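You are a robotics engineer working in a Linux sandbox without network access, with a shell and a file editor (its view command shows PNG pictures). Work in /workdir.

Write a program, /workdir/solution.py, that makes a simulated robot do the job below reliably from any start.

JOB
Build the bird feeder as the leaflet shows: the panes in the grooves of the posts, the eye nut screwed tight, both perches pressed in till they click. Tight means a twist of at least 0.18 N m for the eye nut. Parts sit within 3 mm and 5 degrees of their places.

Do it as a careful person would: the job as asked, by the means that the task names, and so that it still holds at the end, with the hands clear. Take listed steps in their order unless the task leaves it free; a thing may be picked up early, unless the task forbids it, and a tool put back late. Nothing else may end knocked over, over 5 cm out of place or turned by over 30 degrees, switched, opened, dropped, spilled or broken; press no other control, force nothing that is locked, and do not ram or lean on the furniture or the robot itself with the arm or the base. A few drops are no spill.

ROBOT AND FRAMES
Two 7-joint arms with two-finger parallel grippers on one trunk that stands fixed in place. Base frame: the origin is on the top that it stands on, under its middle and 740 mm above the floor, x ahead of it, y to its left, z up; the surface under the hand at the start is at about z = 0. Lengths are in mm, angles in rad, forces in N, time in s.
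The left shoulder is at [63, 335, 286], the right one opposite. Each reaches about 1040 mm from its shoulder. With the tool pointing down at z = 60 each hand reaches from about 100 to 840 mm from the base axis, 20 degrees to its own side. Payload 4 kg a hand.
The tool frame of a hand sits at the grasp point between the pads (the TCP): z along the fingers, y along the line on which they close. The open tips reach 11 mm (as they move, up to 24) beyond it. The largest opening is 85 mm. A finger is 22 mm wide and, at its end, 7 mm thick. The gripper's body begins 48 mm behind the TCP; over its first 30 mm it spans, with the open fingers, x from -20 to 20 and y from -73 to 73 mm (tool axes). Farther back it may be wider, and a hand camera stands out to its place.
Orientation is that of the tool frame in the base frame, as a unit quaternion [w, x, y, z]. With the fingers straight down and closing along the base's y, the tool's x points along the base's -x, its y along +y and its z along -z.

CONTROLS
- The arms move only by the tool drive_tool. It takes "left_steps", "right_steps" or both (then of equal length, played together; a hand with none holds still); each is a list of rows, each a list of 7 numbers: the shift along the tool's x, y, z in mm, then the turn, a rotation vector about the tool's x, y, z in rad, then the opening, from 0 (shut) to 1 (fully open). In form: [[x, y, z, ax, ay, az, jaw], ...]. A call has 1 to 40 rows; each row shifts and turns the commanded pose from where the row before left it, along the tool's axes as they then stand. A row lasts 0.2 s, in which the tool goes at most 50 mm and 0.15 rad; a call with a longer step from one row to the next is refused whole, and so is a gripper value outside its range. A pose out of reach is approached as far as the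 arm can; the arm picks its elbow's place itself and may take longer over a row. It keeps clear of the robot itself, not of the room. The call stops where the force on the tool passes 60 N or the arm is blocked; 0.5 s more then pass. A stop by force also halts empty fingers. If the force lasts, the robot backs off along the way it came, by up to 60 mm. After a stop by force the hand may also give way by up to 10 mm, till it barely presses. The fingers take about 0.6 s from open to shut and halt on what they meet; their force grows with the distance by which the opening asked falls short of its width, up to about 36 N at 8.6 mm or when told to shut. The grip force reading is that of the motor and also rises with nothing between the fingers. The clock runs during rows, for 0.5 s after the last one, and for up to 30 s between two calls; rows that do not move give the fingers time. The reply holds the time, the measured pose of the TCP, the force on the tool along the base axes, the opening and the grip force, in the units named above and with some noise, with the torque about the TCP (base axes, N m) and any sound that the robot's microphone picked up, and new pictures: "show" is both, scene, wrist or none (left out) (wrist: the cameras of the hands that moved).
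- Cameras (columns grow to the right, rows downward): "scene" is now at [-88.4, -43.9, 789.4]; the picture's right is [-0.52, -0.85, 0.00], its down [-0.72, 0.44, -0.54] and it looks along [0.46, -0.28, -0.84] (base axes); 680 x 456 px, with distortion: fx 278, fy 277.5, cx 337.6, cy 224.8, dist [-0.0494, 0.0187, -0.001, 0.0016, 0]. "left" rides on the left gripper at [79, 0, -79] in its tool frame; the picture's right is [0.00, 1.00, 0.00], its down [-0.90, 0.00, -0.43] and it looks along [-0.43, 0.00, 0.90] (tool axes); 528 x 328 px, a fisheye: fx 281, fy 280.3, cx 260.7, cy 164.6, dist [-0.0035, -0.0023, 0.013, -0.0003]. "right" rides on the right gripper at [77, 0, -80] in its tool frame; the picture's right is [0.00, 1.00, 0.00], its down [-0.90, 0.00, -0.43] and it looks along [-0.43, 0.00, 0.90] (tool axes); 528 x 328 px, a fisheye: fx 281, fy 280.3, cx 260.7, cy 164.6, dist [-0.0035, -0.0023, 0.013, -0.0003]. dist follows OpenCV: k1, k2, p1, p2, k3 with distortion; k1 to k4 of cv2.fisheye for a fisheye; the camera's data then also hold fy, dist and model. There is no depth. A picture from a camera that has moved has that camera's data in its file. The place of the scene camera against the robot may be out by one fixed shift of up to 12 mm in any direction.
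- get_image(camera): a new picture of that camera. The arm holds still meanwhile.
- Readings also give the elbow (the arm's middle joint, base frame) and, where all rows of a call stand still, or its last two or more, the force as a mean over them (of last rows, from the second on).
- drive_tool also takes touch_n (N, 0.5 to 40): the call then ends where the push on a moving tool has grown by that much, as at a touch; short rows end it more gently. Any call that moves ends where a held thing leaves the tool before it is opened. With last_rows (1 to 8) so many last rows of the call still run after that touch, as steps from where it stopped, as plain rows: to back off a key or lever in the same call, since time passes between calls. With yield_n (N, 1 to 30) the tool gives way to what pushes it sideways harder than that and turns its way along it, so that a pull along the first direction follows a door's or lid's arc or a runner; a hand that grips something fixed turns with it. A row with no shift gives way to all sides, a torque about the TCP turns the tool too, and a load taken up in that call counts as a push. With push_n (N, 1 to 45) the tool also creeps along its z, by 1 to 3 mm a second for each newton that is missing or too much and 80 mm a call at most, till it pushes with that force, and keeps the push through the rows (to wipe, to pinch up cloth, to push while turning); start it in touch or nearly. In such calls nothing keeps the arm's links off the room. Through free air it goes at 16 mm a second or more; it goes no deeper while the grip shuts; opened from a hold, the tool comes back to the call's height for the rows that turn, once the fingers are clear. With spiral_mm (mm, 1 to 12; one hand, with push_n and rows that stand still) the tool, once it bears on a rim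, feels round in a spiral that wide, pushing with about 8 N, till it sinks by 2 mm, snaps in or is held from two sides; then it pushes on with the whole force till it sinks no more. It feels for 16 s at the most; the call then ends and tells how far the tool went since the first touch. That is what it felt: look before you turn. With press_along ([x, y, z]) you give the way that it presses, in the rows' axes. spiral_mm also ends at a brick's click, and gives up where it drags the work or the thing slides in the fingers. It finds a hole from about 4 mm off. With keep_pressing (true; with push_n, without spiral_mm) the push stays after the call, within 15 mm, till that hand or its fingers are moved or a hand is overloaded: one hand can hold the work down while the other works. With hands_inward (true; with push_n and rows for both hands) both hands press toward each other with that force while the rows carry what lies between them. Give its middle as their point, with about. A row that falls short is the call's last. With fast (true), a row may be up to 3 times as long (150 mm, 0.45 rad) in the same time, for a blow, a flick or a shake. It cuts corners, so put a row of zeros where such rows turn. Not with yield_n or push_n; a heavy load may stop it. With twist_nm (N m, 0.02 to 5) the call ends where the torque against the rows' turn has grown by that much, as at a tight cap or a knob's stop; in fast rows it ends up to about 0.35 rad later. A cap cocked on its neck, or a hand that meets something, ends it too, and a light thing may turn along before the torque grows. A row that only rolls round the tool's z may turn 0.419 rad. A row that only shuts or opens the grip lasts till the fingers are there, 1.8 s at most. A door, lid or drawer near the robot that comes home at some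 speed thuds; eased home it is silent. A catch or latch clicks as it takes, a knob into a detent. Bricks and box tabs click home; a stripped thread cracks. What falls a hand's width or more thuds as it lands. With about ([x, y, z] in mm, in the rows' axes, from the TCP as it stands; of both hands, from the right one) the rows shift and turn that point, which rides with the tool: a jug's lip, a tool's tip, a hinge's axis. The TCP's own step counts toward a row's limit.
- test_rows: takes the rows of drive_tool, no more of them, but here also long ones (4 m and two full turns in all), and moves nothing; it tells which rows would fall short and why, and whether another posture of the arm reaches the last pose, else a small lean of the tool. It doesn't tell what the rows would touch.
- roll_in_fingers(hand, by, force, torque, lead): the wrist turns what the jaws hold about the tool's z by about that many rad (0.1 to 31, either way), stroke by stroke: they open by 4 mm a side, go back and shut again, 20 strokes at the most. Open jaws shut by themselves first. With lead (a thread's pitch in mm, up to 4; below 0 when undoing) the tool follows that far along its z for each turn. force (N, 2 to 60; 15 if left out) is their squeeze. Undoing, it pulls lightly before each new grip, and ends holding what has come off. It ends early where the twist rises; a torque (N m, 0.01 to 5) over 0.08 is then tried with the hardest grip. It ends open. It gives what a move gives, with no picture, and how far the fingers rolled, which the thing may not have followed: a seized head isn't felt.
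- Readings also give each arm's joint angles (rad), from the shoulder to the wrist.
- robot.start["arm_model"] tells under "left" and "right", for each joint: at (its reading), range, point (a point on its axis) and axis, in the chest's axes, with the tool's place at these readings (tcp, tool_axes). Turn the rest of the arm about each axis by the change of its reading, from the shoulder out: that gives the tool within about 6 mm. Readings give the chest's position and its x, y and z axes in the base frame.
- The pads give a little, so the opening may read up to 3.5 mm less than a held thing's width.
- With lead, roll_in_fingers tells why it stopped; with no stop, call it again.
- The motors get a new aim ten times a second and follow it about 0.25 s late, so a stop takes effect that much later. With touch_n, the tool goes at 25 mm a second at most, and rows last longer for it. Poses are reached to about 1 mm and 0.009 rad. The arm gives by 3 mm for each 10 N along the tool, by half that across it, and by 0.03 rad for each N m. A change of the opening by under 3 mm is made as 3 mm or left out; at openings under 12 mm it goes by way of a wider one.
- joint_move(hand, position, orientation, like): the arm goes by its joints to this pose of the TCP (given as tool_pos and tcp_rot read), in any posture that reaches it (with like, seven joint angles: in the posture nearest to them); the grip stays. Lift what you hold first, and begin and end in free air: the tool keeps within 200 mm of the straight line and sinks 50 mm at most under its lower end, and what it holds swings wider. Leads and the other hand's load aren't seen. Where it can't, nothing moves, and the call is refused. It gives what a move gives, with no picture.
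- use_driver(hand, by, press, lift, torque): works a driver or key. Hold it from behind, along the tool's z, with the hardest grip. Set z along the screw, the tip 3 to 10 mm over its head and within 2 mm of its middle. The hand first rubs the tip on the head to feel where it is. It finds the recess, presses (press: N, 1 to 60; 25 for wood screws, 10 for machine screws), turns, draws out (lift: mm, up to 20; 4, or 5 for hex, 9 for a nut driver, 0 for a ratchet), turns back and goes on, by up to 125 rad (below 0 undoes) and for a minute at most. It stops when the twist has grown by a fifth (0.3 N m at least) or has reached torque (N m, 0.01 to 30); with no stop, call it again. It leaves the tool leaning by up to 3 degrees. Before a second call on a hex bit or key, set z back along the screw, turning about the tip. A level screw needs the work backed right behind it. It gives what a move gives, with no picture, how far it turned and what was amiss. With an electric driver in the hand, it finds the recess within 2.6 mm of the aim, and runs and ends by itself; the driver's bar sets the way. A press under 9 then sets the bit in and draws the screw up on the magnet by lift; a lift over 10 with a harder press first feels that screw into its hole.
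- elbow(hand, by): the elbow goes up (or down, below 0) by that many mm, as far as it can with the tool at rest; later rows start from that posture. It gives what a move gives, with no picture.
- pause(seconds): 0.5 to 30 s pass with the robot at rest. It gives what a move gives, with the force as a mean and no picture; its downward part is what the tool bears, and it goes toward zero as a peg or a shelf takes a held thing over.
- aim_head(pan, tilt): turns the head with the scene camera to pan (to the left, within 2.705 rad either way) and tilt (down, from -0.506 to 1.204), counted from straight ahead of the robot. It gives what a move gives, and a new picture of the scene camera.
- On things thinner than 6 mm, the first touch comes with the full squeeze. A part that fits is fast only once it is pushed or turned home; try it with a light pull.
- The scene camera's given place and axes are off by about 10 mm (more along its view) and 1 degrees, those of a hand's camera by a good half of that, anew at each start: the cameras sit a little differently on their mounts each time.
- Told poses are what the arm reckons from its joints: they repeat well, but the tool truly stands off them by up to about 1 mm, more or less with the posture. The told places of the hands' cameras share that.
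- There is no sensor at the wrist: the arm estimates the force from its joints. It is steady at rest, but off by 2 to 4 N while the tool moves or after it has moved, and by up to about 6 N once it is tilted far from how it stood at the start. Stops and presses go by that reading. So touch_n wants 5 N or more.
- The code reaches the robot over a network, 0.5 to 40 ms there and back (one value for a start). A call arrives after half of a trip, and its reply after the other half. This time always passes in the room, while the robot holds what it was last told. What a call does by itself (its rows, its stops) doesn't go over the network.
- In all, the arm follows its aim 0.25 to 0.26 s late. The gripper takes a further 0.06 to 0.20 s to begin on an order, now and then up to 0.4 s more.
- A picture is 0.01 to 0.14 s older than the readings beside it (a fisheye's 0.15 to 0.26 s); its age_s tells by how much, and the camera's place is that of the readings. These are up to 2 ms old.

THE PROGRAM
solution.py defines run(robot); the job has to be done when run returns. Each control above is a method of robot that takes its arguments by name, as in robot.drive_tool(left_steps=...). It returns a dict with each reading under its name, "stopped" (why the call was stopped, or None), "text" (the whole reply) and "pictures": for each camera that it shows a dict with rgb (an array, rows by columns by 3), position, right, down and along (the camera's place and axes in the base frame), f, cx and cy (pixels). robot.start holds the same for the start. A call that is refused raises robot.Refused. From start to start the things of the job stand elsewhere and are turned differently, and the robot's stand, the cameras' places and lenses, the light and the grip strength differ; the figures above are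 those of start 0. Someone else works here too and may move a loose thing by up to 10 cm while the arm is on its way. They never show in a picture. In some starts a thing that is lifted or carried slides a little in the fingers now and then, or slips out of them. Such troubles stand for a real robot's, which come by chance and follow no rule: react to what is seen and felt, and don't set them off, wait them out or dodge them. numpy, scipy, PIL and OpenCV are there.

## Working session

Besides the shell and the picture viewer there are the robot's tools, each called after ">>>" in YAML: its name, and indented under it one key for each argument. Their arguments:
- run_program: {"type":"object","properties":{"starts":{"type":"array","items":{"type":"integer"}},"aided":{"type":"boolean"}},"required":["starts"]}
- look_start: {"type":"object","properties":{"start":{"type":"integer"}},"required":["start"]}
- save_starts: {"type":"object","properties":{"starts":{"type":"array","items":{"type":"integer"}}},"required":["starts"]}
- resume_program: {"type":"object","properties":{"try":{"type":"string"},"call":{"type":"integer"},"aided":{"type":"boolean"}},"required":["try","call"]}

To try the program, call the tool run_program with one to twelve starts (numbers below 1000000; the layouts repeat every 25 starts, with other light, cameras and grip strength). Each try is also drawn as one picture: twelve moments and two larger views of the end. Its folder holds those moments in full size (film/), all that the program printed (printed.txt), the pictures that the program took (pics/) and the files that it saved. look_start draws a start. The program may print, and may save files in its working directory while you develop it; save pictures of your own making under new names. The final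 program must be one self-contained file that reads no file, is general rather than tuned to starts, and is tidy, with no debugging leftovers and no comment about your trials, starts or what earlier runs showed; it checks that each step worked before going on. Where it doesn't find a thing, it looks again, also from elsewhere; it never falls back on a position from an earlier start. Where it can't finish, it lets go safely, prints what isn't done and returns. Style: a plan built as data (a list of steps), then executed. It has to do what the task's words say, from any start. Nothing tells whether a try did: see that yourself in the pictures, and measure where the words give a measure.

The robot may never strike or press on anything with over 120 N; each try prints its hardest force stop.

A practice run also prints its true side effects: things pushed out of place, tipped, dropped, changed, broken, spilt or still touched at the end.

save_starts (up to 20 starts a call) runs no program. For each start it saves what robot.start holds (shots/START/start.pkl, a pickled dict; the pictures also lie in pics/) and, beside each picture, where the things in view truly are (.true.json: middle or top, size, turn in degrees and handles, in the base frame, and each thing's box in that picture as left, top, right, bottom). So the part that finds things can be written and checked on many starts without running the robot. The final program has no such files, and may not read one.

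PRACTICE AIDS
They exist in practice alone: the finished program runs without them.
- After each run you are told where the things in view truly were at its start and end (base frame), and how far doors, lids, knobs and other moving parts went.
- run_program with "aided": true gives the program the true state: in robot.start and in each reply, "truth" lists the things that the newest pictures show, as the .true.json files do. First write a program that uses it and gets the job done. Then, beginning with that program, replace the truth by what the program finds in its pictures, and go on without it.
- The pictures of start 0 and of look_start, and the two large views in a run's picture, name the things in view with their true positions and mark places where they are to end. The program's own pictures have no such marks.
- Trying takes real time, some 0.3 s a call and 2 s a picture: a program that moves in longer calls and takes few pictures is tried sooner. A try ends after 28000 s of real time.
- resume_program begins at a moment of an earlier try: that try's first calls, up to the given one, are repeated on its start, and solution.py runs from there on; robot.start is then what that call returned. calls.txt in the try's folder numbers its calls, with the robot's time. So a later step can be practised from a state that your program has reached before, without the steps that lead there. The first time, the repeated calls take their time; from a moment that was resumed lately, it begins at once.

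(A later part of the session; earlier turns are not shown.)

```bash
cd /workdir && cat src/55_looking.py src/25_kinds.py
```

```text
# ---------------------------------------------------------------- keeping track of the parts

FLAT = (4, 4, 0.7, 0.1, 0.1, 3)
VIEWPOINTS = ((0, 22), (35, 42), (-35, 12), (-20, 50), (20, 28), (-40, 36))     # so far round, and off the plumb line


def views_round(bench, spot, distance):
    """Pictures of a place from three sides, as far as the hand gets there, and with empty fingers out of the way.

    After each search in vain they are taken from elsewhere.
    """
    arm, views = bench.arm, []
    bench.park()
    bearing, (slant, pitch) = heading(np.subtract(spot, arm.shoulder)), VIEWPOINTS[bench.vain % len(VIEWPOINTS)]
    for yaw in (60, 180, 300)[::1 if arm.posture(arm.pose)[6] < bearing + 180 else -1]:
        tools = [looking(np.array(spot), distance + farther, bearing + yaw + slant + aside, pitch + steeper)
                 for farther in (0, 50, 110) for steeper in (0, 12, -12) for aside in (0, 30, -30)]
        for tool in itertools.islice(filter(bench.fits, tools), 5):
            if bench.route(arm, tool, 14.0):
                bench.travel(tool)
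                if bench.load is None and bench.room(tool, FULL_GAP, bench.fixtures(), 20.0) == 20:
                    arm.opening = FULL_GAP
                views.append(arm.picture())
                break
    if not views:
        raise Trouble("the hand cannot get where it would see enough")
    return views


def look_over(bench, spot):
    """Pictures of a place from high up. Loose things that are not where they were count as lost."""
    bench.rise()
    if bench.load is None:
        bench.use(bench.right if spot[1] < 200 else bench.left)
    tall = bool(bench.built(POSTS)) and np.linalg.norm((bench.floor.middle - spot)[:2]) < 130
    views = views_round(bench, (*spot[:2], 70 * tall), 360 + bench.hang())
    for part in bench.parts:
        near = np.linalg.norm((part.middle - spot)[:2]) < 130
        if near and part.seat is None and part is not bench.load and not part.lost:
            part.lost = not confirm(bench, part, views)
    return views


def as_built(bench, part):
    """The kind to look for, and all the other things. The floor is one shape with what is built on it."""
    with_it = bench.built() if part is bench.floor else []
    shape = Shape().add(part.kind.shape, np.eye(4))
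    for each in with_it:
        shape.add(each.kind.shape, each.seat)
    return replace(part.kind, shape=shape) if with_it else part.kind, bench.things(part, *with_it)


def trusted(pose, before, views):
    """A fitted pose. One level view tells too little of how far off a thing is, so that stays as it was."""
    way = views[0].camera[:3, 2]
    return pose if len(views) > 1 or way[2] < -0.3 else shift(*way * (way @ (before - pose)[:3, 3])) @ pose


def confirm(bench, part, views, *trials, enough=SURE):
    """How surely the pictures show a part, whose pose is then mended; 0 if that is not enough.

    Each trial gives a slack, poses to start from and, if they are guessed, True.
    """
    kind, others = as_built(bench, part)
    best = (None, 0.0)
    for slack, poses, *guessed in trials or [((3, 1, 1), [part.pose]) if kind.grips else ((4, 0.7, 0.1), [levelled(part.pose)])]:
        if best[1] < QUITE_SURE:
            found = recognise(kind, poses, views, slack, others, any(guessed), margin=4.0 * (part.seat is not None))
            best = max(best, found, key=lambda each: each[1])
    pose, sure = best
    note("seen", part, pose, sure, views)
    if sure < enough:
        return 0.0
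    bench.put(part, trusted(nearest_turn(kind, pose, part.pose), part.pose, views))
    return sure


def nearest_turn(kind, pose, like):
    return max((pose @ spin for spin in kind.turns), key=lambda each: np.trace(like[:3, :3].T @ each[:3, :3]))


def holders(bench, kind, part):
    """The places in the rack that a part of this kind comes in, but for those that others take up."""
    places = {POSTS: [shift(x, y, RACK_TOP - TENON) for x, y in rack_holes()],
              PANES: [shift(x, y, BOARD_TOP) @ turn("z", 90) for x, y in pane_slots()]}.get(kind, [])
    taken = [nearest_turn(kind, other.pose, bench.rack.pose @ turn("z", 90))[:3, 3]
             for other in bench.loose(kind) if other is not part and not other.lost]
    return [place for place in places
            if all(np.linalg.norm((bench.rack.pose @ place)[:3, 3] - other) > 12 for other in taken)]


def free_seats(bench, kind):
    """Those farthest from the rack come first. The nearest is the easiest to get at, so it is saved for last."""
    taken = [nearest_seat(part)[:3, 3] for part in bench.built(kind)]
    seats = [seat for seat in kind.seats if not any(np.allclose(seat[:3, 3], other) for other in taken)]
    seats.sort(key=lambda seat: -(bench.floor.pose @ seat)[1, 3])
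    return [Target(bench.floor, seat, kind.entry, toll=0.3 * rank + 3 * (kind.slender and 0 < rank == len(seats) - 1))
            for rank, seat in enumerate(seats)]


def slot_of(bench, part):
    """Where in the rack's frame a pane stands, taken as upright, if it is in one of the slots."""
    for slot in holders(bench, PANES, part) * (part.kind is PANES):
        off = nearest_turn(PANES, inv(bench.rack.pose @ slot) @ part.pose, UPRIGHT)
        if np.all(np.abs(off[:3, 3]) < (25, 5, 5)) and off[2, 2] > 0.99:
            return slot @ shift(x=off[0, 3])
    return None


def at_feeder(bench, part):
    return np.all(np.abs(apply(inv(bench.floor.pose), part.middle)[:2]) < (150, 105))


def locate(bench, part, views, spot):
    """Whether the pictures of a place show a lost part: in a holder or a seat, standing elsewhere, or fallen.

    What is found faintly, in an unlikely place or at the feeder has to bear a closer look.
    """
    (kind, others), last, new = as_built(bench, part), part.pose, part.home is None
    standing = (nearest_turn(kind, pose, last) for pose in guesses(kind, views, others, spot, 220, tumbled=False))
    if not kind.grips:
        return confirm(bench, part, views, ((4, 0.7, 0.1), [levelled(last)]), ((3, 0.3, 0.1), standing))
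    likely = [bench.rack.pose @ place @ turn("x", lean) for place in holders(bench, kind, part)
              for lean in ((-3, 3) if kind is PANES else (0,))]
    likely += [] if new else [last] + [target.pose for target in free_seats(bench, kind)]
    likely = [pose for pose in likely if np.linalg.norm(pose[:2, 3] - spot[:2]) < 220]
    likely = [((1.5, 1, 1), likely)] + [((3, 2, 0.5), standing, True)] * new

    def fallen(pictures, middle, radius):
        return (3, 3, 3), guesses(kind, pictures, others, middle, radius, tumbled=True), True

    for trials in (likely, [fallen(views, spot, 200)]):
        sure = confirm(bench, part, views, *trials, enough=FAINT)
        if sure >= QUITE_SURE and trials is likely and not at_feeder(bench, part):
            return True
        if sure:
            close = views_round(bench, part.middle, 190 + bench.hang())
            if confirm(bench, part, close, ((2, 2, 2), [part.pose]), fallen(close, part.middle, 60)):
                return True
    part.pose, part.lost = last, True
    return False


def find_parts(bench, *kinds):
    """Looks for the lost parts of some kinds, or of all: first where they are likeliest, then all along the table.

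    Other lost parts are only sought in the pictures that this takes.
    """
    looks, tried = [], []

    def needed(part):
        return not kinds or part.kind in (FLOORS, *kinds)

    def look_at(spot):
        spot = np.clip(spot, (430, -700, 0), (620, 300, 0))
        if all(np.linalg.norm(spot - seen) > 50 for _, seen in looks):
            looks.append((look_over(bench, spot), spot))
        return min(looks, key=lambda look: np.linalg.norm(look[1] - spot))

    while lost := [part for part in bench.parts if part.lost and part not in tried]:
        part = max(lost, key=needed)
        tried.append(part)
        spots = [part.middle] + sorted((LEFT, MIDDLE, RIGHT), key=lambda spot: abs(spot[1] - part.middle[1]))
        searched = []
        for views, spot in map(look_at, spots) if needed(part) else list(looks):
            if views not in searched and locate(bench, part, views, spot):
                if part.home is None:
                    part.home = part.pose
                break
            searched.append(views)
    for part in bench.parts:
        if part.lost and needed(part):
            bench.vain += 1
            raise Trouble(f"the {part.kind.name} is not to be seen")
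    bench.vain = 0


def calibrate(bench):
    """Finds the floor, and from views of it all round, where the right hand's camera truly sits."""
    arm, floor, slack = bench.arm, bench.floor, (10, 10, 0.1, 0.05, 0.05, 4)
    bench.rise()
    views, poses = views_round(bench, (*floor.pose[:2, 3], 0), 360), []
    for view in views:
        rough = guesses(FLOORS, [view], bench.things(floor), floor.pose[:3, 3], 250, tumbled=False)
        pose, sure = recognise(FLOORS, rough, [view], (5, 8, 0.5), bench.things(floor))
        poses += [nearest_turn(FLOORS, pose, np.eye(4))] if sure >= SURE else []
    if poses:
        floor.pose = levelled(np.mean(poses, axis=0))
    if len(poses) < max(len(views), 2) or apart(FLOORS, poses[0], poses[-1]) > 45:
        bench.vain += 1
        raise Trouble("the floor is not clearly seen")
    bench.put(floor, fit_mount(FLOOR, floor.pose, views, slack, bench.things(floor), poses)[0])

    def beside_rod(yaw):
        return shift(*floor.pose[:3, 3]) @ turn("z", yaw) @ upright((45, 0, 125), 0)

    yaws = (50, 140, 230, 320)[::1 if arm.posture(arm.pose)[6] < 180 else -1]
    bench.travel(raised(beside_rod(yaws[0]), 120))
    for last, yaw in zip((None, yaws[0]) + yaws[:-1], yaws[:1] + yaws):
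        if last is not None:
            arm.follow([beside_rod(each) for each in np.linspace(last, yaw, 13)] if last != yaw
                       else arm.between(arm.aim, beside_rod(yaw)))
        views.append(arm.picture())
        if fit(FLOOR, floor.pose, views[-1:], (2, 2, 2, 0.5, 0.5, 1), bench.things(floor))[1] < 0.7:
            raise Trouble("the floor has moved")
    pose, share = fit_mount(FLOOR, floor.pose, views, slack, bench.things(floor), [floor.pose] * len(views))
    note("mount", arm.mount[:3], np.degrees(arm.mount[3:]), share)
    if share < 0.8:
        raise Trouble("the views of the floor do not agree")
    bench.put(floor, pose)


def calibrate_left(bench):
    """Finds where the left hand's camera truly sits, from views of the plain board and the parts on it."""
    find_parts(bench)
    arm, board, shape = bench.use(bench.left), bench.board, Shape()
    parts = [part for part in bench.parts if part.kind in (BOARDS, CONES, ROOFS, NUTS, PERCHES)]
    for part in parts:
        shape.add(part.kind.shape, inv(board.pose) @ part.pose)
    views, others = views_round(bench, board.middle, 230), bench.things(*parts)
    seen = [fit(shape, board.pose, [view], (9, 9, 9, 0.8, 0.8, 0.8), others)[0] for view in views]
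    share = fit_mount(shape, board.pose, views, (1, 1, 0.5, 0.1, 0.1, 0.3), others, seen)[1]
    note("mount", len(views), arm.mount[:3], np.degrees(arm.mount[3:]), share)
    if share < 0.6:
        arm.mount[:] = 0
        for part in parts:
            part.lost = True
        raise Trouble("the views of the board do not agree")


def sight(bench, base):
    """New pictures of the floor or a board, whose pose is mended unless the load hides it. The left camera joins in
    if it is watching: it learns its own place from the feeder."""
    views = [bench.arm.picture()]
    kind, others = as_built(bench, base)
    shape, pose = kind.shape, base.pose
    if len(views[0].outline(shape, pose, others)[0]) >= 12:
        pose, share = fit(shape, levelled(pose), views, FLAT, others)
        note("seen", base, pose, share, views)
        if share < SURE:
            base.lost = True
            raise Trouble(f"the {kind.name} is not where it was")
        pose = trusted(pose, base.pose, views)
        bench.put(base, pose)
    if bench.watching and base is bench.floor:
        view, others = bench.left.picture(), others + [(hand(bench.arm.gap), bench.arm.pose)]
        for slack in ((2, 2, 2, 0.3, 0.3, 0.3), (6, 6, 6, 0.6, 0.6, 0.6)):
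            seen, share = fit(shape, pose, [view], slack, others, pivot=shift(*apply(pose, (0, 0, 70))))
            note("side", view.n, share, untwist(inv(pose) @ seen)[:3])
            if share >= 0.7:
                view.mount = untwist(inv(view.told) @ pose @ inv(seen) @ view.camera)
                return views + [view]
    return views


def gauge_posts(bench, views):
    """Mends how the posts lean in their sockets: nearly as they did, or hardly at all."""
    for post in bench.built(POSTS):
        others = bench.things(post) + [(hand(bench.arm.gap), bench.arm.pose)]
        starts = [blend(bench.floor.pose @ nearest_seat(post), post.pose, share) for share in (0.8, 0.0)]
        found = [fit(POST, start, views, (0.1, 0.1, 0.2, 1.2, 1.2, 0.7), others, start @ shift(z=TENON)) for start in starts]
        pose, share = max(found, key=lambda each: support(POST, each[0], views, others))
        bench.put(post, pose if share >= FAINT else starts[0])
    note("leans", [lean_of(post) for post in bench.built(POSTS)])


def nearest_seat(part):
    """The seat that a built part is meant to have."""
    return min(part.kind.seats, key=lambda seat: np.linalg.norm(seat[:3, 3] - part.seat[:3, 3]))


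def lean_of(post):
    """How far the top of a post stands off its place, along the floor's x and y."""
    return (apply(post.seat, (0, 0, POST_LENGTH)) - apply(nearest_seat(post), (0, 0, POST_LENGTH)))[:2]


def sight_from_above(bench, spot):
    """Looks down on a place at the feeder: from over the rod or, if that is out of reach, with the arm stretched out."""
    arm = bench.arm
    yaw, outward = arm.posture(arm.pose)[6], heading(spot - arm.shoulder) + 180
    tools = [shift(*spot[:2]) @ turn("z", yaw + more) @ upright((23, 0, height), 0)
             for height in (CLEAR_HEIGHT, CLEAR_HEIGHT + 40) for more in (0, 30, -30, 70, -70)]
    tools += [looking(spot, far, outward + more, pitch) for pitch in (0, -15, -30) for far in (230, 290) for more in (0, -35, 35)]
    bench.travel(next(filter(bench.fits, tools), tools[0]))
    return sight(bench, bench.floor)


# ---------------------------------------------------------------- how each part is held and where it belongs

def spins(count, axis="z"):
    return [turn(axis, 360 * k / count) for k in range(count)]


def upended(height):
    return shift(z=height) @ turn("y", 180)


@dataclass(eq=False)
class Grip:
    pose: np.ndarray        # of the tool, on the part
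    width: float            # between the pads
    opening: float          # of the fingers on their way in and out
    feel: bool = False      # the fingertips go down till they touch what the part lies on
    rough: bool = False     # the part may turn as the fingers shut


def hold(place, yaw=0.0, lean=0.0, reach=0.0):
    """The tool's pose on a part. It leans towards its camera, and the place lies so far beyond the TCP."""
    return shift(*place) @ turn("z", yaw) @ turn("y", -lean) @ DOWN @ shift(z=-reach)


def reach_for(width, depth, slant):
    """The reach at which slanting fingers end so far under a place."""
    slant = np.radians(slant)
    return fingertip(width) - (depth - 11 * abs(np.sin(slant))) / np.cos(slant)


def by_corner(width, depth, slant):
    """The shift of the tool that puts the lower corners of slanting pads on a place, ending so far under it."""
    sine, cosine = abs(np.sin(np.radians(slant))), np.cos(np.radians(slant))
    aside = max(11 - depth / (sine + cosine), 0) * np.clip(slant / 19, -1, 1)
    return shift(aside, 0, (depth - (11 - abs(aside)) * sine) / cosine - fingertip(width))


def lying_grips(heights, yaws, leans, width, opening, depth, feel=False, dip=0.0):
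    """Grips for a part that lies on its side with its head dipping by so much, with the camera either way."""
    return [Grip(hold((0, 0, z), yaw, side * lean) @ by_corner(width, depth, side * (90 - lean + dip)), width, opening, feel)
            for lean, side, z, yaw in itertools.product(leans, SIDES, heights, yaws)]


def rim_grips(*ways):
    """Grips on the faces of a pane, each given as the lean and the x and z at which the fingertips end."""
    return [Grip(hold((side * x, 0, z), 0, side * lean, fingertip(PANE_THICK)), PANE_THICK, 16)
            for lean, x, z in ways for side in SIDES]


def bar_grips(leans, places, depths):
    """Grips across a perch."""
    return [Grip(hold((x, 0, 0), lean=lean) @ by_corner(2 * PERCH_RADIUS, depth, -lean), 2 * PERCH_RADIUS, 20)
            for lean, x, depth in itertools.product(leans, places, depths)]


@dataclass(eq=False)
class Kind:
    name: str
    shape: Shape
    turns: list             # turns that leave it as it was
    tells: tuple = (1, 1, 1)  # the axes about which a turn of it shows
    twins: list = ()        # turns that leave it nearly as it was
    lies: list = ()         # ways in which it can come to rest, the best first
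    topples: float = 50.0   # from how far off the best of them it falls into it
    grips: list = ()        # the best first; a thing with none is not lifted
    spare_grips: list = ()  # these only serve to stand it up again
    seats: list = ()        # poses in the floor's frame
    seat_turns: list = ()   # if given, it is set in only in these of its turns
    play: tuple = (2.5, 2.5, 2.5, 4, 4, 4)  # how far off a seat it may be, along and about its own axes
    entry: float = 0.0      # how far above its seat it begins to engage
    slides: float = 0.0     # from how far above its seat it slides home by itself
    slender: bool = False   # the hand's own camera does not show well enough how it is held
    hands: tuple = ("right", "left")


QUARTERS, UPRIGHT, PRONE = (180, 270, 0, 90), np.eye(4), turn("x", 90)
ROOF_AT, ROOF_TOP, NUT_AT = 127.0, 195.0, 197.0

FLOORS = Kind("floor", FLOOR, spins(2))
RACKS = Kind("board with the rack", RACK, spins(1), twins=spins(2)[1:])
BOARDS = Kind("plain board", BOARD, spins(2))
CONES = Kind(
    "seed cone", CONE, spins(24), tells=(1, 1, 0), lies=[UPRIGHT, turn("x", 118), turn("x", 118)],
    grips=[Grip(hold((0, 0, 39.5), lean=45, reach=12), 2 * NECK_RADIUS, 34)],
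    spare_grips=[Grip(hold((0, 0, 39.5), lean=lean, reach=12), 2 * NECK_RADIUS, 34) for lean in (0, -35)]
    + lying_grips([33], [0], (100, 85, 115, 70), 2 * NECK_RADIUS, 28, 7, dip=29)
    + lying_grips([CONE_RIM / 2], [0], (105, 90, 120, 75, 140, 160), 2 * CONE_RADIUS, 72, 12, dip=29),
    seats=[shift(z=DECK)], play=(2.5, 2.5, 2.5, 4, 4, 180), entry=ROD_TOP - DECK, slides=120)
POSTS = Kind(
    "post", POST, spins(1), twins=spins(4)[1:] + [upended(POST_LENGTH) @ spin for spin in spins(4)],
    lies=[PRONE, PRONE, UPRIGHT],
    grips=[Grip(hold((0, 0, 123), yaw), 2 * POST_HALF, 34) for yaw in QUARTERS]
    + lying_grips((121, 104, 84), QUARTERS, (45, 60, 75, 90), 2 * POST_HALF, 28, 6.5),
    spare_grips=lying_grips((64, 44, 24), QUARTERS, (90, 65, 115, 45, 135), 2 * POST_HALF, 28, 6.5)
    + lying_grips((121, 96, 74), QUARTERS, (115, 135), 2 * POST_HALF, 28, 6.5)
    + lying_grips((24,), QUARTERS, (160,), 2 * POST_HALF, 28, 12)
    + lying_grips((70, 95, 45, 121, 24), [yaw for yaw in range(0, 360, 22) if 10 < yaw % 90 < 80], (90, 60, 120),
                  2 * POST_HALF, 30, 2),
    seats=[spin @ shift(-SOCKET_AT, -SOCKET_AT, DECK - TENON) for spin in spins(4)], entry=TENON,
    slender=True, hands=("right",))
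PANES = Kind(
    "pane", PANE, spins(2) + [upended(PANE_HEIGHT) @ spin for spin in spins(2)], lies=[PRONE, PRONE, UPRIGHT],
    grips=[Grip(hold((x, 0, 110)), PANE_THICK, 22) for x in (-22, 22)]
    + rim_grips((0, 0, 86), (30, -20, 84), (30, 10, 86), (55, -22, 84))
    + lying_grips((80, 62), [90], (60, 75, 90), 2 * PANE_HALF, 85, 0.5, feel=True),
    spare_grips=lying_grips((50, 70, 85), [90], (90, 70, 110), 2 * PANE_HALF, 85, 0.5, feel=True)
    + rim_grips(*itertools.product((90, 55, 125), [-26], (50, 82))),
    seats=[spin @ shift(0, -SOCKET_AT, DECK + SILL) for spin in spins(4)], seat_turns=spins(2),
    entry=POST_LENGTH - TENON - SILL, slides=65, slender=True, hands=("right",))
ROOFS = Kind(
    "roof", ROOF, spins(4), lies=[UPRIGHT, UPRIGHT, turn("x", 140)],
    grips=[Grip(hold((0, 0, 72)), 2 * KNOB_HALF, 52)],
    spare_grips=[Grip(hold((0, 0, 57), lean=lean, reach=reach_for(2 * KNOB_HALF, 9, lean)), 2 * KNOB_HALF, 52) for lean in (25, -25)]
    + [Grip(shift(x, ROOF_HALF - 14, 12) @ turn("x", 80) @ turn("z", yaw) @ shift(z=-fingertip(13)), 13, 30)
       for x in (0, 35, -35) for yaw in (0, 180)],
    seats=[shift(z=ROOF_AT)], seat_turns=spins(2), entry=ROD_TOP - ROOF_AT)
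NUTS = Kind(
    "eye nut", NUT, spins(2), lies=[UPRIGHT, turn("x", 105), turn("y", 82)], topples=12.0,
    grips=[Grip(hold((0, 0, 40)), 2 * EYE_WIRE, 38)],
    spare_grips=lying_grips([EYE_AT + 4], [0], (45, 60, 82), 2 * EYE_WIRE, 20, 9, dip=-8)
    + lying_grips([EYE_AT], [90], (65, 55, 75), EYE_ACROSS, 37, 2.5, feel=True, dip=14),
    seats=[shift(z=NUT_AT) @ turn("z", 120)], seat_turns=spins(1), play=(2.5, 2.5, 7, 6, 6, 180), entry=ROD_TOP - NUT_AT)
PERCHES = Kind(
    "perch", PERCH, [a @ b for a in spins(2) for b in spins(24, "x")], tells=(0, 1, 1), lies=[UPRIGHT],
    grips=bar_grips((0, -42, -55, 42, 55, -30, 30), (0, 15, -15, 30, -30), (7, 3)),
    spare_grips=bar_grips((0, 25, -25, 50, -50, 75, -75), (50, -50, 72, -72), (3,)),
    seats=[spin @ shift(NOTCH_AT, 0, NOTCH_FLOOR + PERCH_RADIUS) @ turn("z", 90) for spin in spins(2)],
    play=(1.8, 2.5, 2.5, 180, 4, 4), entry=11.0, slides=6.0, hands=("left", "right"))
```

```bash
cd /workdir && cat st.sh lg.sh lg2.sh devtail.py; ls runs | tail -12; for d in runs/033_*; do echo == $d; grep -c . $d/log.txt 2>/dev/null; ls $d | head -5; done
```

```text
# st.sh dir step [width]: log of a step, compact
sed -n "/^STEP $2 /,/^STEP $(($2+1)) /p" runs/$1/log.txt | grep -v "grip 0.0\|-inf" | sed 's/  */ /g; s/\[ /[/g; s/ \]/]/g; s/; the commanded pose is now the measured one//; s/stopped in //' | cut -c1-${3:-150}
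# lg.sh dir: brief story
grep -h "^STEP\|^!!\|INJECT \| grip \|gripped\|lowered\|spiral\|push\|Traceback" runs/$1/log.txt | grep -v INJECTED | sed 's/ after call.*//; s/^!! [^:]*:/!!/; s/  */ /g; s/^\(STEP [0-9]*\).*/\n\1/; s/\(grip\) 3.0 \(.\)[a-z]* \([^ ]* [^ ]*\).*/\1 \2 \3/; s/\(gripped [^ ]*\).*/\1/; s/\(lowered [^ ]*\).*/\1/' | grep -v "grip 0.0" | sed "s,.*grip 3.0.*-inf,nogrip," | uniq -c | sed 's/^ *1 //; s/^ *//' | tr '\n' ';' | sed 's/;;/\n/g' | cut -c1-${2:-900}; echo
# lg2.sh run: only the steps with something special
for d in runs/$1_*; do echo "== $d"; sh lg.sh ${d#runs/} 3000 | grep -v "^;*STEP [0-9]*;*$" | grep -vE "^;?STEP [0-9]+;grip . [0-9.]+ [0-9]+;gripped [0-9.]+(;lowered [-0-9.]+)?;?$" | cut -c1-${2:-500}; done


# ---- DEV
import pickle, time as _time, builtins, traceback
DEV = dict(n=0, calls=0, truth=None, t=0, step=0)
np.set_printoptions(precision=2, suppress=True, linewidth=200)
_LOG = open('log.txt', 'w')
def log(*a): builtins.print(*a, file=_LOG, flush=True)
def print(*a, last=[None]):
    log('!!', *a)
    if a != last[0]: builtins.print(*a)
    last[0] = a
def ps(T): return '%s %s' % (T[:3, 3].round(2), Rotation.from_matrix(T[:3, :3]).as_euler('xyz', degrees=True).round(1))
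def note(what, *a):
    if what in ("seen", "held"):
        part, pose, share, views = a[:4]
        if pose is None: return log('   %s %s: none' % (what, part.kind.name))
        d = untwist(inv(part.pose) @ nearest_turn(part.kind, pose, part.pose))
        return log('   %s %s v%s %.2f moved %s %s -> %s' % (what, part.kind.name, [v.n for v in views], share, d[:3], np.degrees(d[3:]).round(1), ps(pose)), *np.round(a[4:], 1))
    log('  ', what, *[ps(x) if getattr(x, 'shape', 0) == (4, 4) else np.array(x).round(1).tolist() if isinstance(x, list) else round(x, 2) if isinstance(x, float) else x for x in a])
class Spy:
    def __init__(s, r): s._r = r; s.start = r.start; s.Refused = r.Refused
    def __getattr__(s, k):
        f = getattr(s._r, k)
        def g(**kw):
            o = f(**kw); DEV['calls'] += 1; DEV['t'] = o.get('t', DEV.get('t'))
            if o.get('truth'): DEV['truth'] = o['truth']
            x = [l for l in o['text'].split('\n') if any(w in l.lower() for w in ('sound', 'heard', 'click', 'thud', 'stop', 'short'))]
            x = [l for l in x if 'changed by as much as was asked' not in l]
            if x: log('      [%d t%.0f]' % (DEV['calls'], DEV['t']), ' | '.join(x))
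            return o
        return g
_picture = Arm.picture
def _pic(self):
    v = _picture(self); v.n = DEV['n']; DEV['n'] += 1
    pickle.dump(dict(pic=self.reply['pictures'][self.side], tool=v.tool, gap=v.gap, mount=self.mount.copy(), cast=self.cast, truth=self.reply.get('truth'), call=DEV['calls'], side=self.side, state=state(DEV['bench'])), open('v%03d.pkl' % v.n, 'wb'))
    return v
Arm.picture = _pic
DEVSTATE
def run(robot):
    robot = Spy(robot); bench = DEV['bench'] = Bench(robot)
    first = 0
    if STATE is not None:
        s = pickle.loads(STATE); restore(bench, s); first = s['step']; DEV.update(calls=s['calls'], n=s['n'])
    try:
        for i, step in list(enumerate(PLAN))[first:LAST]:
            DEV['step'] = i
            log('STEP', i, step[0], 'after call', DEV['calls'], 't', DEV.get('t'), 'cpu %.0f' % _time.process_time())
            pickle.dump(dict(state=state(bench)), open('s%02d.pkl' % i, 'wb'))
            if not carry_out(bench, *step):
                print('GAVE UP at', i, step[0]); bench.arm.picture(); break
        else:
            DEV['step'] = i + 1; pickle.dump(dict(state=state(bench)), open('s%02d.pkl' % (i + 1), 'wb')); print('END after call', DEV['calls'], 'cpu %.0f' % _time.process_time())
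        if LAST is None:
            carry_out(bench, "set down what the hand holds", empty_hand); carry_out(bench, "take the hands away", withdraw)
    except Exception:
        log(traceback.format_exc()); builtins.print('CRASH', traceback.format_exc()[-600:])
026_start34
026_start36
027_start1
028_start1
029_start1
030_start1
031_start1
032_start1
033_start104
033_start112
033_start114
033_start124
== runs/033_start104
346
calls.txt
film
film.png
log.txt
pics
== runs/033_start112
267
calls.txt
film
film.png
log.txt
pics
== runs/033_start114
315
calls.txt
film
film.png
log.txt
pics
== runs/033_start124
252
calls.txt
film
film.png
log.txt
pics
```

```bash
cd /workdir && sh lg2.sh 033 400; for s in 9 10 11 12; do grep -c "" /dev/null; done >/dev/null; grep -n "entered\|^STEP" runs/033_start104/log.txt | sed -n 1,60p | cut -c1-110 | grep -A4 "STEP \(9\|1[0-2]\)"
```

```text
== runs/033_start104
STEP 7;grip r 4.93 0;gripped 18.0;lowered -0.15;!! the post does not seem to sit as it should
STEP 9;grip r 4.25 0;gripped 2.9;!! the pane does not go in;lowered 0.12;grip r 4.07 0;gripped 2.9;lowered 0.09
STEP 11;push 1 2.35 None [-0.1 0.4 -0.4];push 1 -1.96 None [0.9 0.9 0.8];grip r 4.08 0;gripped 2.9;lowered -0.32
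STEP 15;!! The eye nut took a twist of 0.32 N m.
STEP 18;grip l 3.37 49;gripped 0.0;!! the fingers missed the perch;grip l 2.91 49;gripped 0.0;!! the fingers missed the perch;grip l 1.83 49;gripped 9.9;lowered 6.23;!! the perch does not seem to sit as it should;grip l -0.53 49;gripped 9.9;lowered 6.53
STEP 19;!! END;

== runs/033_start112
STEP 3;!! the views of the board do not agree
STEP 15;!! The eye nut took a twist of 0.34 N m.
STEP 19;!! END;

== runs/033_start114
STEP 9;grip r 3.73 0;gripped 2.8;!! the part slipped out of the fingers;grip r 3.73 0;gripped 2.8;lowered 0.87
STEP 15;!! The eye nut took a twist of 0.35 N m.
STEP 18;grip l 3.28 27;!! the left hand did not get where it was sent;grip l 4.58 49;gripped 10.0;lowered 6.54
STEP 19;!! END;

== runs/033_start124
STEP 15;!! The eye nut took a twist of 0.46 N m.
STEP 18;grip l -1.62 26;gripped 10.0;lowered 6.29
STEP 19;!! END;

96:STEP 9 slide pane 1 into its grooves after call 147 t 316.4 cpu 38
104:   entered True 103.32 [-1.2  1.   0. ]
109:   entered True 103.2 [ 0.2  0.  -0.6]
114:   entered True 102.43 [ 1.5  0.6 -0.7]
118:   entered False 10.42 [-1.3  0.8 -1. ]
--
134:STEP 10 slide pane 2 into its grooves after call 197 t 407.7 cpu 46
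142:   entered False 95.22 [-0.2 -0.9 -0.5]
149:STEP 11 slide pane 3 into its grooves after call 215 t 444.3 cpu 49
165:   entered False 95.98 [-0.1 -0.8 -1.4]
172:STEP 12 slide pane 4 into its grooves after call 247 t 506.5 cpu 54
180:   entered False 95.13 [ 0.2 -0.4  0.3]
187:STEP 13 set the roof on after call 266 t 542.2 cpu 57
193:   entered False 67.42 [-2.7  0.5 -1.5]
198:STEP 14 start the eye nut on the rod after call 283 t 577.0 cpu 58
```

```bash
cd /workdir && sh st.sh 033_start104 7 170; sh st.sh 033_start104 8 170; sh st.sh 033_start104 9 170
```

```text
STEP 7 set post 3 in its socket after call 97 t 217.9 cpu 30
 grip 3.0 right 4.93 0 [626.49 -532.2 133.2] [-179.8 0. 88.2] [572.11 -241.49 125.19] [-179.9 0.1 103.9] 0.0
 seen post v[32] 0.98 moved [0.32 -0.42 -0.08] [-0.1 -0.2 2.] -> [626.54 -531.91 10.12] [0.1 -0.2 90.2]
 gripped 18.0 [0.06 -0.45 -0.58]
 seen floor v[33] 0.81 moved [0.22 0.21 -0.37] [0.1 -0. 0.] -> [516.4 -207.83 -0.15] [-0. 0.1 13.9]
 side 34 0.86 [-1.06 -0.5 -1.04]
 held post v[33, 34] 0.86 moved [0.27 -0.67 -0.69] [-0.3 -0. -0.1] -> [572.42 -241.79 43.12] [-0.3 0.1 103.5] 18.5 17.2 0.0
 entered False 9.35 [0.5 -0.2 -1.6]
 lowered -0.15 [0.2 0.3 -0.6]
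 seen floor v[35] 0.93 moved [-0.44 -0.11 -0.23] [0.1 0. -0.1] -> [516. -208.05 -0.38] [0.1 0.1 13.8]
 side 36 0.88 [-0.92 -0.22 -0.68]
 seen post v[35, 36] 0.87 moved [0.95 0.13 1.19] [-0.1 -0.3 -92.7] -> [571.31 -240.83 2.66] [0.2 -0.1 11.1]
 inspected 0.87 [0.95 0.13 1.19 -0.06 -0.29 -92.24]
!! set post 3 in its socket: the post does not seem to sit as it should
 seen floor v[37, 38, 39] 0.84 moved [-0.25 0.46 0.3] [0. -0. -0.] -> [515.64 -207.66 -0.07] [0.1 0.1 13.8]
 seen post v[37, 38, 39] 0.83 moved [-0.36 -1.57 -0.69] [-0.5 -0.7 -179.] -> [571.25 -242.44 1.97] [0.2 -0.2 -167.9]
 seen post v[40, 41, 42] 0.91 moved [-0.98 -0.45 0.7] [-0.4 0.1 -88.5] -> [572.12 -241.79 2.66] [-0.1 0. 103.6]
STEP 8 set post 4 in its socket after call 128 t 281.1 cpu 35
STEP 8 set post 4 in its socket after call 128 t 281.1 cpu 35
 grip 3.0 right 4.21 0 [624.77 -597.21 133.24] [-180. -0. 88.7] [482.23 -263.46 124.94] [-179.9 0.1 13.8] 0.0
 seen post v[43] 0.96 moved [0.54 -0.66 -0.27] [0. -0.1 0.9] -> [625.39 -596.58 9.98] [0.1 -0.1 89.6]
 gripped 18.0 [0.01 0.1 -0.02]
 seen floor v[44] 0.89 moved [0.22 -0.29 0.01] [-0.1 -0.1 -0.1] -> [515.92 -207.89 -0.06] [-0. 0. 13.7]
 side 45 0.85 [-1.17 0.28 -0.93]
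 held post v[44, 45] 0.84 moved [-1.09 -0.54 0.2] [-0.2 0.1 0.1] -> [481.35 -264.43 43.09] [-0.5 0.3 13.7] 16.7 16.1 0.0
 entered False 8.89 [-0.1 -1.1 0.]
 lowered 0.49 [-1.7 -0.7 1.]
 seen floor v[46] 0.87 moved [0.04 0.46 -0.13] [-0. -0. -0.1] -> [515.85 -207.43 -0.19] [-0.1 -0. 13.7]
 side 47 0.84 [-0.98 0.38 -0.7]
 seen post v[46, 47] 0.78 moved [0.44 -0.09 0.58] [-0.1 -0.1 1.] -> [482.47 -262.98 2.44] [-0.1 -0.1 14.6]
 inspected 0.78 [0.44 -0.09 0.58 -0.06 -0.06 0.96]
 leans [[-0.1, -0.1], [0.0, -0.0], [0.5, -0.3], [0.3, 0.0]]
STEP 9 slide pane 1 into its grooves after call 147 t 316.4 cpu 38
STEP 9 slide pane 1 into its grooves after call 147 t 316.4 cpu 38
 grip 3.0 right 4.25 0 [521.98 -456.15 117.64] [180. 0. -91.2] [526.23 -157.33 139.74] [179.9 -0. 13.7] 0
 seen board with the rack v[48] 0.89 moved [0.29 0.42 0.35] [-0.1 -0. -0.1] -> [521.35 -496.9 -0.01] [-0.1 -0. -1.4]
 gripped 2.9 [-0.4 0.64 0.25]
 seen floor v[49] 0.87 moved [-0.02 -0.31 -0.15] [0.1 0. -0.] -> [515.9 -207.74 -0.34] [0. 0. 13.7]
 side 50 0.84 [-1.04 0.52 -0.66]
 leans [[0.0, 0.1], [-0.0, -0.1], [0.4, 1.2], [0.2, -0.0]]
 held pane v[49, 50] 0.84 moved [-1.67 0.11 0.2] [-0.2 0.2 0.3] -> [507.01 -162.16 157.62] [-0.2 0.2 -166.2] 17.3 16.6 0.0
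 entered True 103.32 [-1.2 1. 0.]
 seen floor v[51] 0.88 moved [0.07 0.36 0.03] [0. -0. 0.] -> [515.88 -207.37 -0.31] [0.1 -0. 13.7]
 side 52 0.83 [-1.07 0.39 -0.52]
 leans [[0.0, 0.2], [0.1, 0.0], [0.6, 0.9], [0.1, 0.2]]
 held pane v[51, 52] 0.84 moved [0.31 -0.52 -0.25] [-0.1 -0.3 -0.1] -> [504.39 -162.57 157.57] [0.1 -0.4 -167.] 17.5 16.5 0.0
 entered True 103.2 [0.2 0. -0.6]
 seen floor v[53] 0.86 moved [-0.04 -0.15 0.13] [0. 0. -0.1] -> [515.88 -207.52 -0.19] [0.1 0. 13.6]
 side 54 0.84 [-1.13 0.52 -0.59]
 leans [[0.0, 0.1], [0.2, -0.0], [0.6, 1.2], [0.1, 0.1]]
 held pane v[53, 54] 0.84 moved [-0.2 0.01 0.04] [0. 0. -0.1] -> [505.02 -162.55 157.72] [-0. -0.1 -166.5] 17.6 16.7 0.0
 entered True 102.43 [1.5 0.6 -0.7]
!! slide pane 1 into its grooves: the pane does not go in
 seen board with the rack v[55] 0.94 moved [0.47 -0.49 0.03] [0. 0. 0.2] -> [521.81 -497.4 0.01] [-0. 0. -1.2]
 held pane v[55] 0.74 moved [0.38 0.36 0.23] [0.3 0. -0.3] -> [523.07 -434.46 50.37] [0.7 0.2 -92.] 5.0 3.6 0.0
 entered False 10.42 [-1.3 0.8 -1.]
 lowered 0.12 [-0.3 -0.1 -0.4]
 grip 3.0 right 4.07 0 [522.72 -457.39 118.01] [180. -0. -91.2] [526.52 -157.8 139.87] [-179.9 0. 13.6] 0
 seen board with the rack v[56] 0.90 moved [-0.25 -0.67 0.11] [0.1 -0.1 -0.] -> [521.55 -498.07 0.13] [0.1 -0. -1.2]
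 gripped 2.9 [0.02 0.54 0.46]
 seen floor v[57] 0.87 moved [0.26 0.06 0.18] [0. -0. -0.] -> [516.12 -207.4 -0.01] [0.1 -0. 13.5]
 side 58 0.82 [-1.39 0.61 -0.72]
 leans [[-0.1, 0.1], [0.1, 0.0], [0.8, -0.1], [0.1, 0.2]]
 held pane v[57, 58] 0.83 moved [1.64 -0.16 -0.17] [-0.1 -0.4 0.3] -> [504.08 -162.06 157.97] [-0.2 -0.5 -166.8] 16.3 15.2 0.0
 entered False 95.49 [-1.5 0.7 0.6]
 lowered 0.09 [1.7 -0.8 -0.3]
 seen floor v[59] 0.86 moved [-0.11 -0.04 0.17] [-0.1 -0. 0.] -> [516.03 -207.46 0.16] [-0. -0. 13.6]
 side 60 0.85 [-1.19 0.52 -0.97]
 seen pane v[59, 60] 1.00 moved [0.03 -0.34 0.16] [-0.5 -0. -0.4] -> [505.11 -162.42 30.31] [-0.5 0. -166.9]
 inspected 1.0 [0.03 -0.34 0.16 -0.47 -0.03 -0.42]
 leans [[-0.1, 0.2], [0.4, 0.2], [0.2, 0.1], [0.3, 0.1]]
STEP 10 slide pane 2 into its grooves after call 197 t 407.7 cpu 46
```

```bash
cd /workdir && cat src/35_search.py
```

```text
# ---------------------------------------------------------------- searching for a thing

CHANCE = np.random.default_rng(1)
BEARINGS, UNSEEN = 8, 0.3
LEVELS = (0.0, BOARD_TOP, BOARD_TOP, DECK)
CLIMB = ((9, 5, 150), (7, 5, 100), (5, 3, 80), (4, 3, 60), (3, 3, 40), (2.5, 1, 36), (2, 1, 30), (1.2, 1, 30))


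def on_table(points):
    return np.all((points > (335, -780, -1)) & (points < (TABLE_EDGE, 380, 260)), axis=-1)


class Chart:
    """Half-size maps of what a picture holds beside the known things: a shape's colour, and edges by bearing."""

    def __init__(self, view, shape, others):
        self.view, self.shape = view, shape
        grid = np.stack(np.meshgrid(*(np.arange(0, size - 1, 2.0) for size in view.size)), axis=-1)
        maps = view.compare(grid.reshape(-1, 2), shape, others)
        self.depth, face, self.colour = (np.float32(each).reshape(grid.shape[:2]) for each in maps)
        known = (cv2.morphologyEx(face, cv2.MORPH_GRADIENT, np.ones((3, 3))) > 0) | (face == ROOM)
        dx, dy = (cv2.Sobel(view.smooth, -1, *order, scale=1 / 8) for order in ((1, 0), (0, 1)))
        slopes = [np.linalg.norm(dy * np.cos(a) - dx * np.sin(a), axis=2) for a in np.arange(BEARINGS) * np.pi / BEARINGS]
        edges = [clearness(slopes[k] - 1.5 * slopes[k - BEARINGS // 2]) for k in range(BEARINGS)]
        edges = [cv2.resize(edge, known.shape[::-1], interpolation=cv2.INTER_AREA) * ~known for edge in edges]
        self.edges = {width: np.array([np.maximum(cv2.GaussianBlur(cv2.dilate(edge, np.ones((width, width))), (0, 0), 0.4 * width),
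                                                  UNSEEN * known) for edge in edges]) for width in (5, 3, 1)}

    def cells(self, points):
        """The pixels of some points, their rows and columns in the maps, and whether the picture shows them."""
        pixels = self.view.project(points)
        columns, rows = np.moveaxis((pixels / 2).round().clip(0, self.view.size // 2 - 1).astype(int), -1, 0)
        far = np.linalg.norm(points - self.view.camera[:3, 3], axis=-1)
        return pixels, rows, columns, self.view.inside(pixels) & (far < self.depth[rows, columns] + 4)

    def colour_at(self, points):
        _, rows, columns, shown = self.cells(points)
        return np.where(shown, self.colour[rows, columns], UNSEEN)

    def colour_merit(self, turns, places):
        return self.colour_at(some(self.shape.core, 10) @ turns.transpose(0, 2, 1) + places[:, None]).mean(1)

    def edge_merit(self, turns, places, width):
        marks = some(self.shape.marks, 24 if width > 1 else 60)
        points, tangents = (marks[:, k:k + 3] @ turns.transpose(0, 2, 1) for k in (0, 3))
        points += places[:, None]
        points += marks[:, 6:7] * unit(np.cross(tangents, self.view.camera[:3, 3] - points))
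        pixels, rows, columns, shown = self.cells(points)
        run = self.view.project(points + tangents) - pixels
        bearings = (np.arctan2(run[..., 1], run[..., 0]) * BEARINGS / np.pi).round().astype(int) % BEARINGS
        return np.where(shown, self.edges[width][bearings, rows, columns], 0.6 * UNSEEN).mean(1)


def scattered(kind, seeds, count, tumbled):
    """Random poses that each cover one of the seeds: at rest on a level, or also slanting and higher up."""
    shape = kind.shape
    slant = CHANCE.normal(size=(count, 3)) * (1, 1, 0) * CHANCE.choice((0, 0.15, 0.5, 1.3), (count, 1)) * tumbled
    turns = Rotation.from_euler("z", CHANCE.uniform(0, 2 * np.pi, (count, 1))) * Rotation.from_rotvec(slant)
    turns = turns.as_matrix() @ CHANCE.choice(kind.lies if tumbled else [np.eye(4)], count)[:, :3, :3]
    places = CHANCE.choice(seeds, count) - np.einsum("nij,nj->ni", turns, CHANCE.choice(shape.core, count))
    resting = -(turns[:, 2] @ shape.skin[ConvexHull(shape.skin).vertices].T).min(1)
    resting += CHANCE.choice(LEVELS, count) * bool(kind.grips)
    places[:, 2] = np.where(CHANCE.random(count) < 0.25 * tumbled, np.maximum(places[:, 2], resting), resting)
    return turns, places


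def climb(charts, kind, turns, places, tumbled):
    """Shakes each pose about, less and less, and keeps what suits the pictures better."""
    middle, size = (kind.shape.low + kind.shape.high) / 2, np.linalg.norm(kind.shape.high - kind.shape.low)
    freedom = np.array([1, 1, bool(kind.grips), tumbled, tumbled, 1]) / np.repeat([1, 0.4 * size], 3)
    for stride, width, keep in CLIMB:
        steps = CHANCE.normal(size=(len(turns), 30, 6)) * freedom * stride * np.linspace(0, 1.5, 30)[:, None]
        middles = (places + turns @ middle)[:, None] + steps[..., :3]
        turns = Rotation.from_rotvec(steps[..., 3:].reshape(-1, 3)).as_matrix() @ turns.repeat(30, axis=0)
        places = middles.reshape(-1, 3) - turns @ middle
        merits = sum(chart.edge_merit(turns, places, width) + 0.6 * chart.colour_merit(turns, places) for chart in charts)
        best = merits.reshape(-1, 30).argmax(1) + 30 * np.arange(len(steps))
        best = best[np.argsort(-merits[best])[:keep]]
        turns, places = turns[best], places[best]
    return [np.vstack([np.c_[axes, place], (0, 0, 0, 1)]) for axes, place in zip(turns, places)]


def guesses(kind, views, others, middle, radius, tumbled):
    """Rough poses near a place where the pictures may show a thing of this kind, the likeliest first."""
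    charts = [Chart(view, kind.shape, others) for view in views]
    seeds = CHANCE.uniform(-1, 1, (250000, 3)) * (radius, radius, 0) + (*middle[:2], 0)
    seeds[:, 2] = CHANCE.exponential(45 if tumbled else 20, len(seeds))
    seeds = seeds[on_table(seeds)]
    colours = np.prod([chart.colour_at(seeds) for chart in charts], axis=0) ** (1 / len(charts))
    odds = (colours - UNSEEN - 0.03).clip(1e-4) ** 2
    turns, places = scattered(kind, CHANCE.choice(seeds, 3000, p=odds / odds.sum()), 220000 if tumbled else 45000, tumbled)
    merits = sum(chart.colour_merit(turns, places) for chart in charts)
    best = np.argsort(-merits)[:len(merits) // 3]
    turns, places, merits = turns[best], places[best], merits[best]
    merits = 0.6 * merits + sum(chart.edge_merit(turns, places, 5) for chart in charts)
    best = np.argsort(-merits)[:240]
    poses = []
    for pose in climb(charts, kind, turns[best], places[best], tumbled):
        if len(poses) < 5 and all(apart(kind, pose, other) > 5 for other in poses):
            poses.append(pose)
            yield pose


def apart(kind, a, b):
    """How far two poses of a thing are from each other, at its farthest point."""
    points = some(kind.shape.skin, 30)
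    return min(np.linalg.norm(apply(a @ spin, points) - apply(b, points), axis=1).max() for spin in kind.turns)


FAINT, SURE, QUITE_SURE = 0.4, 0.55, 0.7


def sureness(shape, pose, share, views, others):
    """How well both edges and colours bear a fitted pose out (0 to 1). Glass has faint edges but a telling colour."""
    colour = colour_share(shape, pose, views, others)
    return min(share * min(colour / 0.36, 1.0) + 0.35 * max(colour - 0.45, 0) * (shape is PANE), 1.0)


def rests(kind, pose, others):
    """Whether a pose is on the table, on a board with its rests, or against something. Slender things need a prop to stand."""
    heights = apply(pose, kind.shape.skin)[:, 2]
    lies = (heights.mean() if kind.slender else heights.min()) < 20
    propped = lies or any(kind.shape.gap(other, inv(pose) @ where, 4.0) < 4 for other, where in others)
    return propped and heights.min() > -6 or not kind.grips


def clashes(shape, pose, others):
    return any(other.distance(apply(inv(where) @ pose, shape.core), 0.0) < -2.5 for other, where in others)


def recognise(kind, poses, views, slack, others, guessed=False, margin=0.0):
    """Fits a thing near each of some poses, and then as its twins; returns the best pose and how sure it is.

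    The slack is across and up (mm), then in tilt (degrees). A pose may not reach into things of the same kind,
    nor a guessed one into any. A twin has to suit the pictures better by the margin.
    """
    shape = kind.shape
    solid = [other for other in others if guessed or other[0] is shape]
    middle, size = (shape.low + shape.high) / 2, np.linalg.norm((shape.high - shape.low)[:2])

    def refined(pose, across, up, tilt):
        spin = np.clip(np.degrees(2 * across / size), 3, 20) if pose[2, 2] > 0.9 else 3
        pivot = shift(*apply(pose, middle))
        pose, share = fit(shape, pose, views, (across, across, up, tilt, tilt, spin), others, pivot)
        possible = on_table(apply(pose, middle)) and rests(kind, pose, others) and not clashes(shape, pose, solid)
        return pose, sureness(shape, pose, share, views, others) * possible

    best = max((refined(pose, *slack) for pose in poses), key=lambda each: each[1], default=(None, 0.0))
    if kind.twins and best[1] > 0.6 * SURE:
        found = [best] + [refined(best[0] @ twin, min(slack[0], 1.5), *slack[1:])
                          for twin in [UPRIGHT, *kind.twins] if (best[0] @ twin)[2, 2] > -0.7]
        merits = [support(shape, pose, views, others) + margin * (number < 2) - 100 * (pose[2, 2] < -0.7)
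                  for number, (pose, _) in enumerate(found)]
        best = found[np.argmax(merits)]
    return best
```

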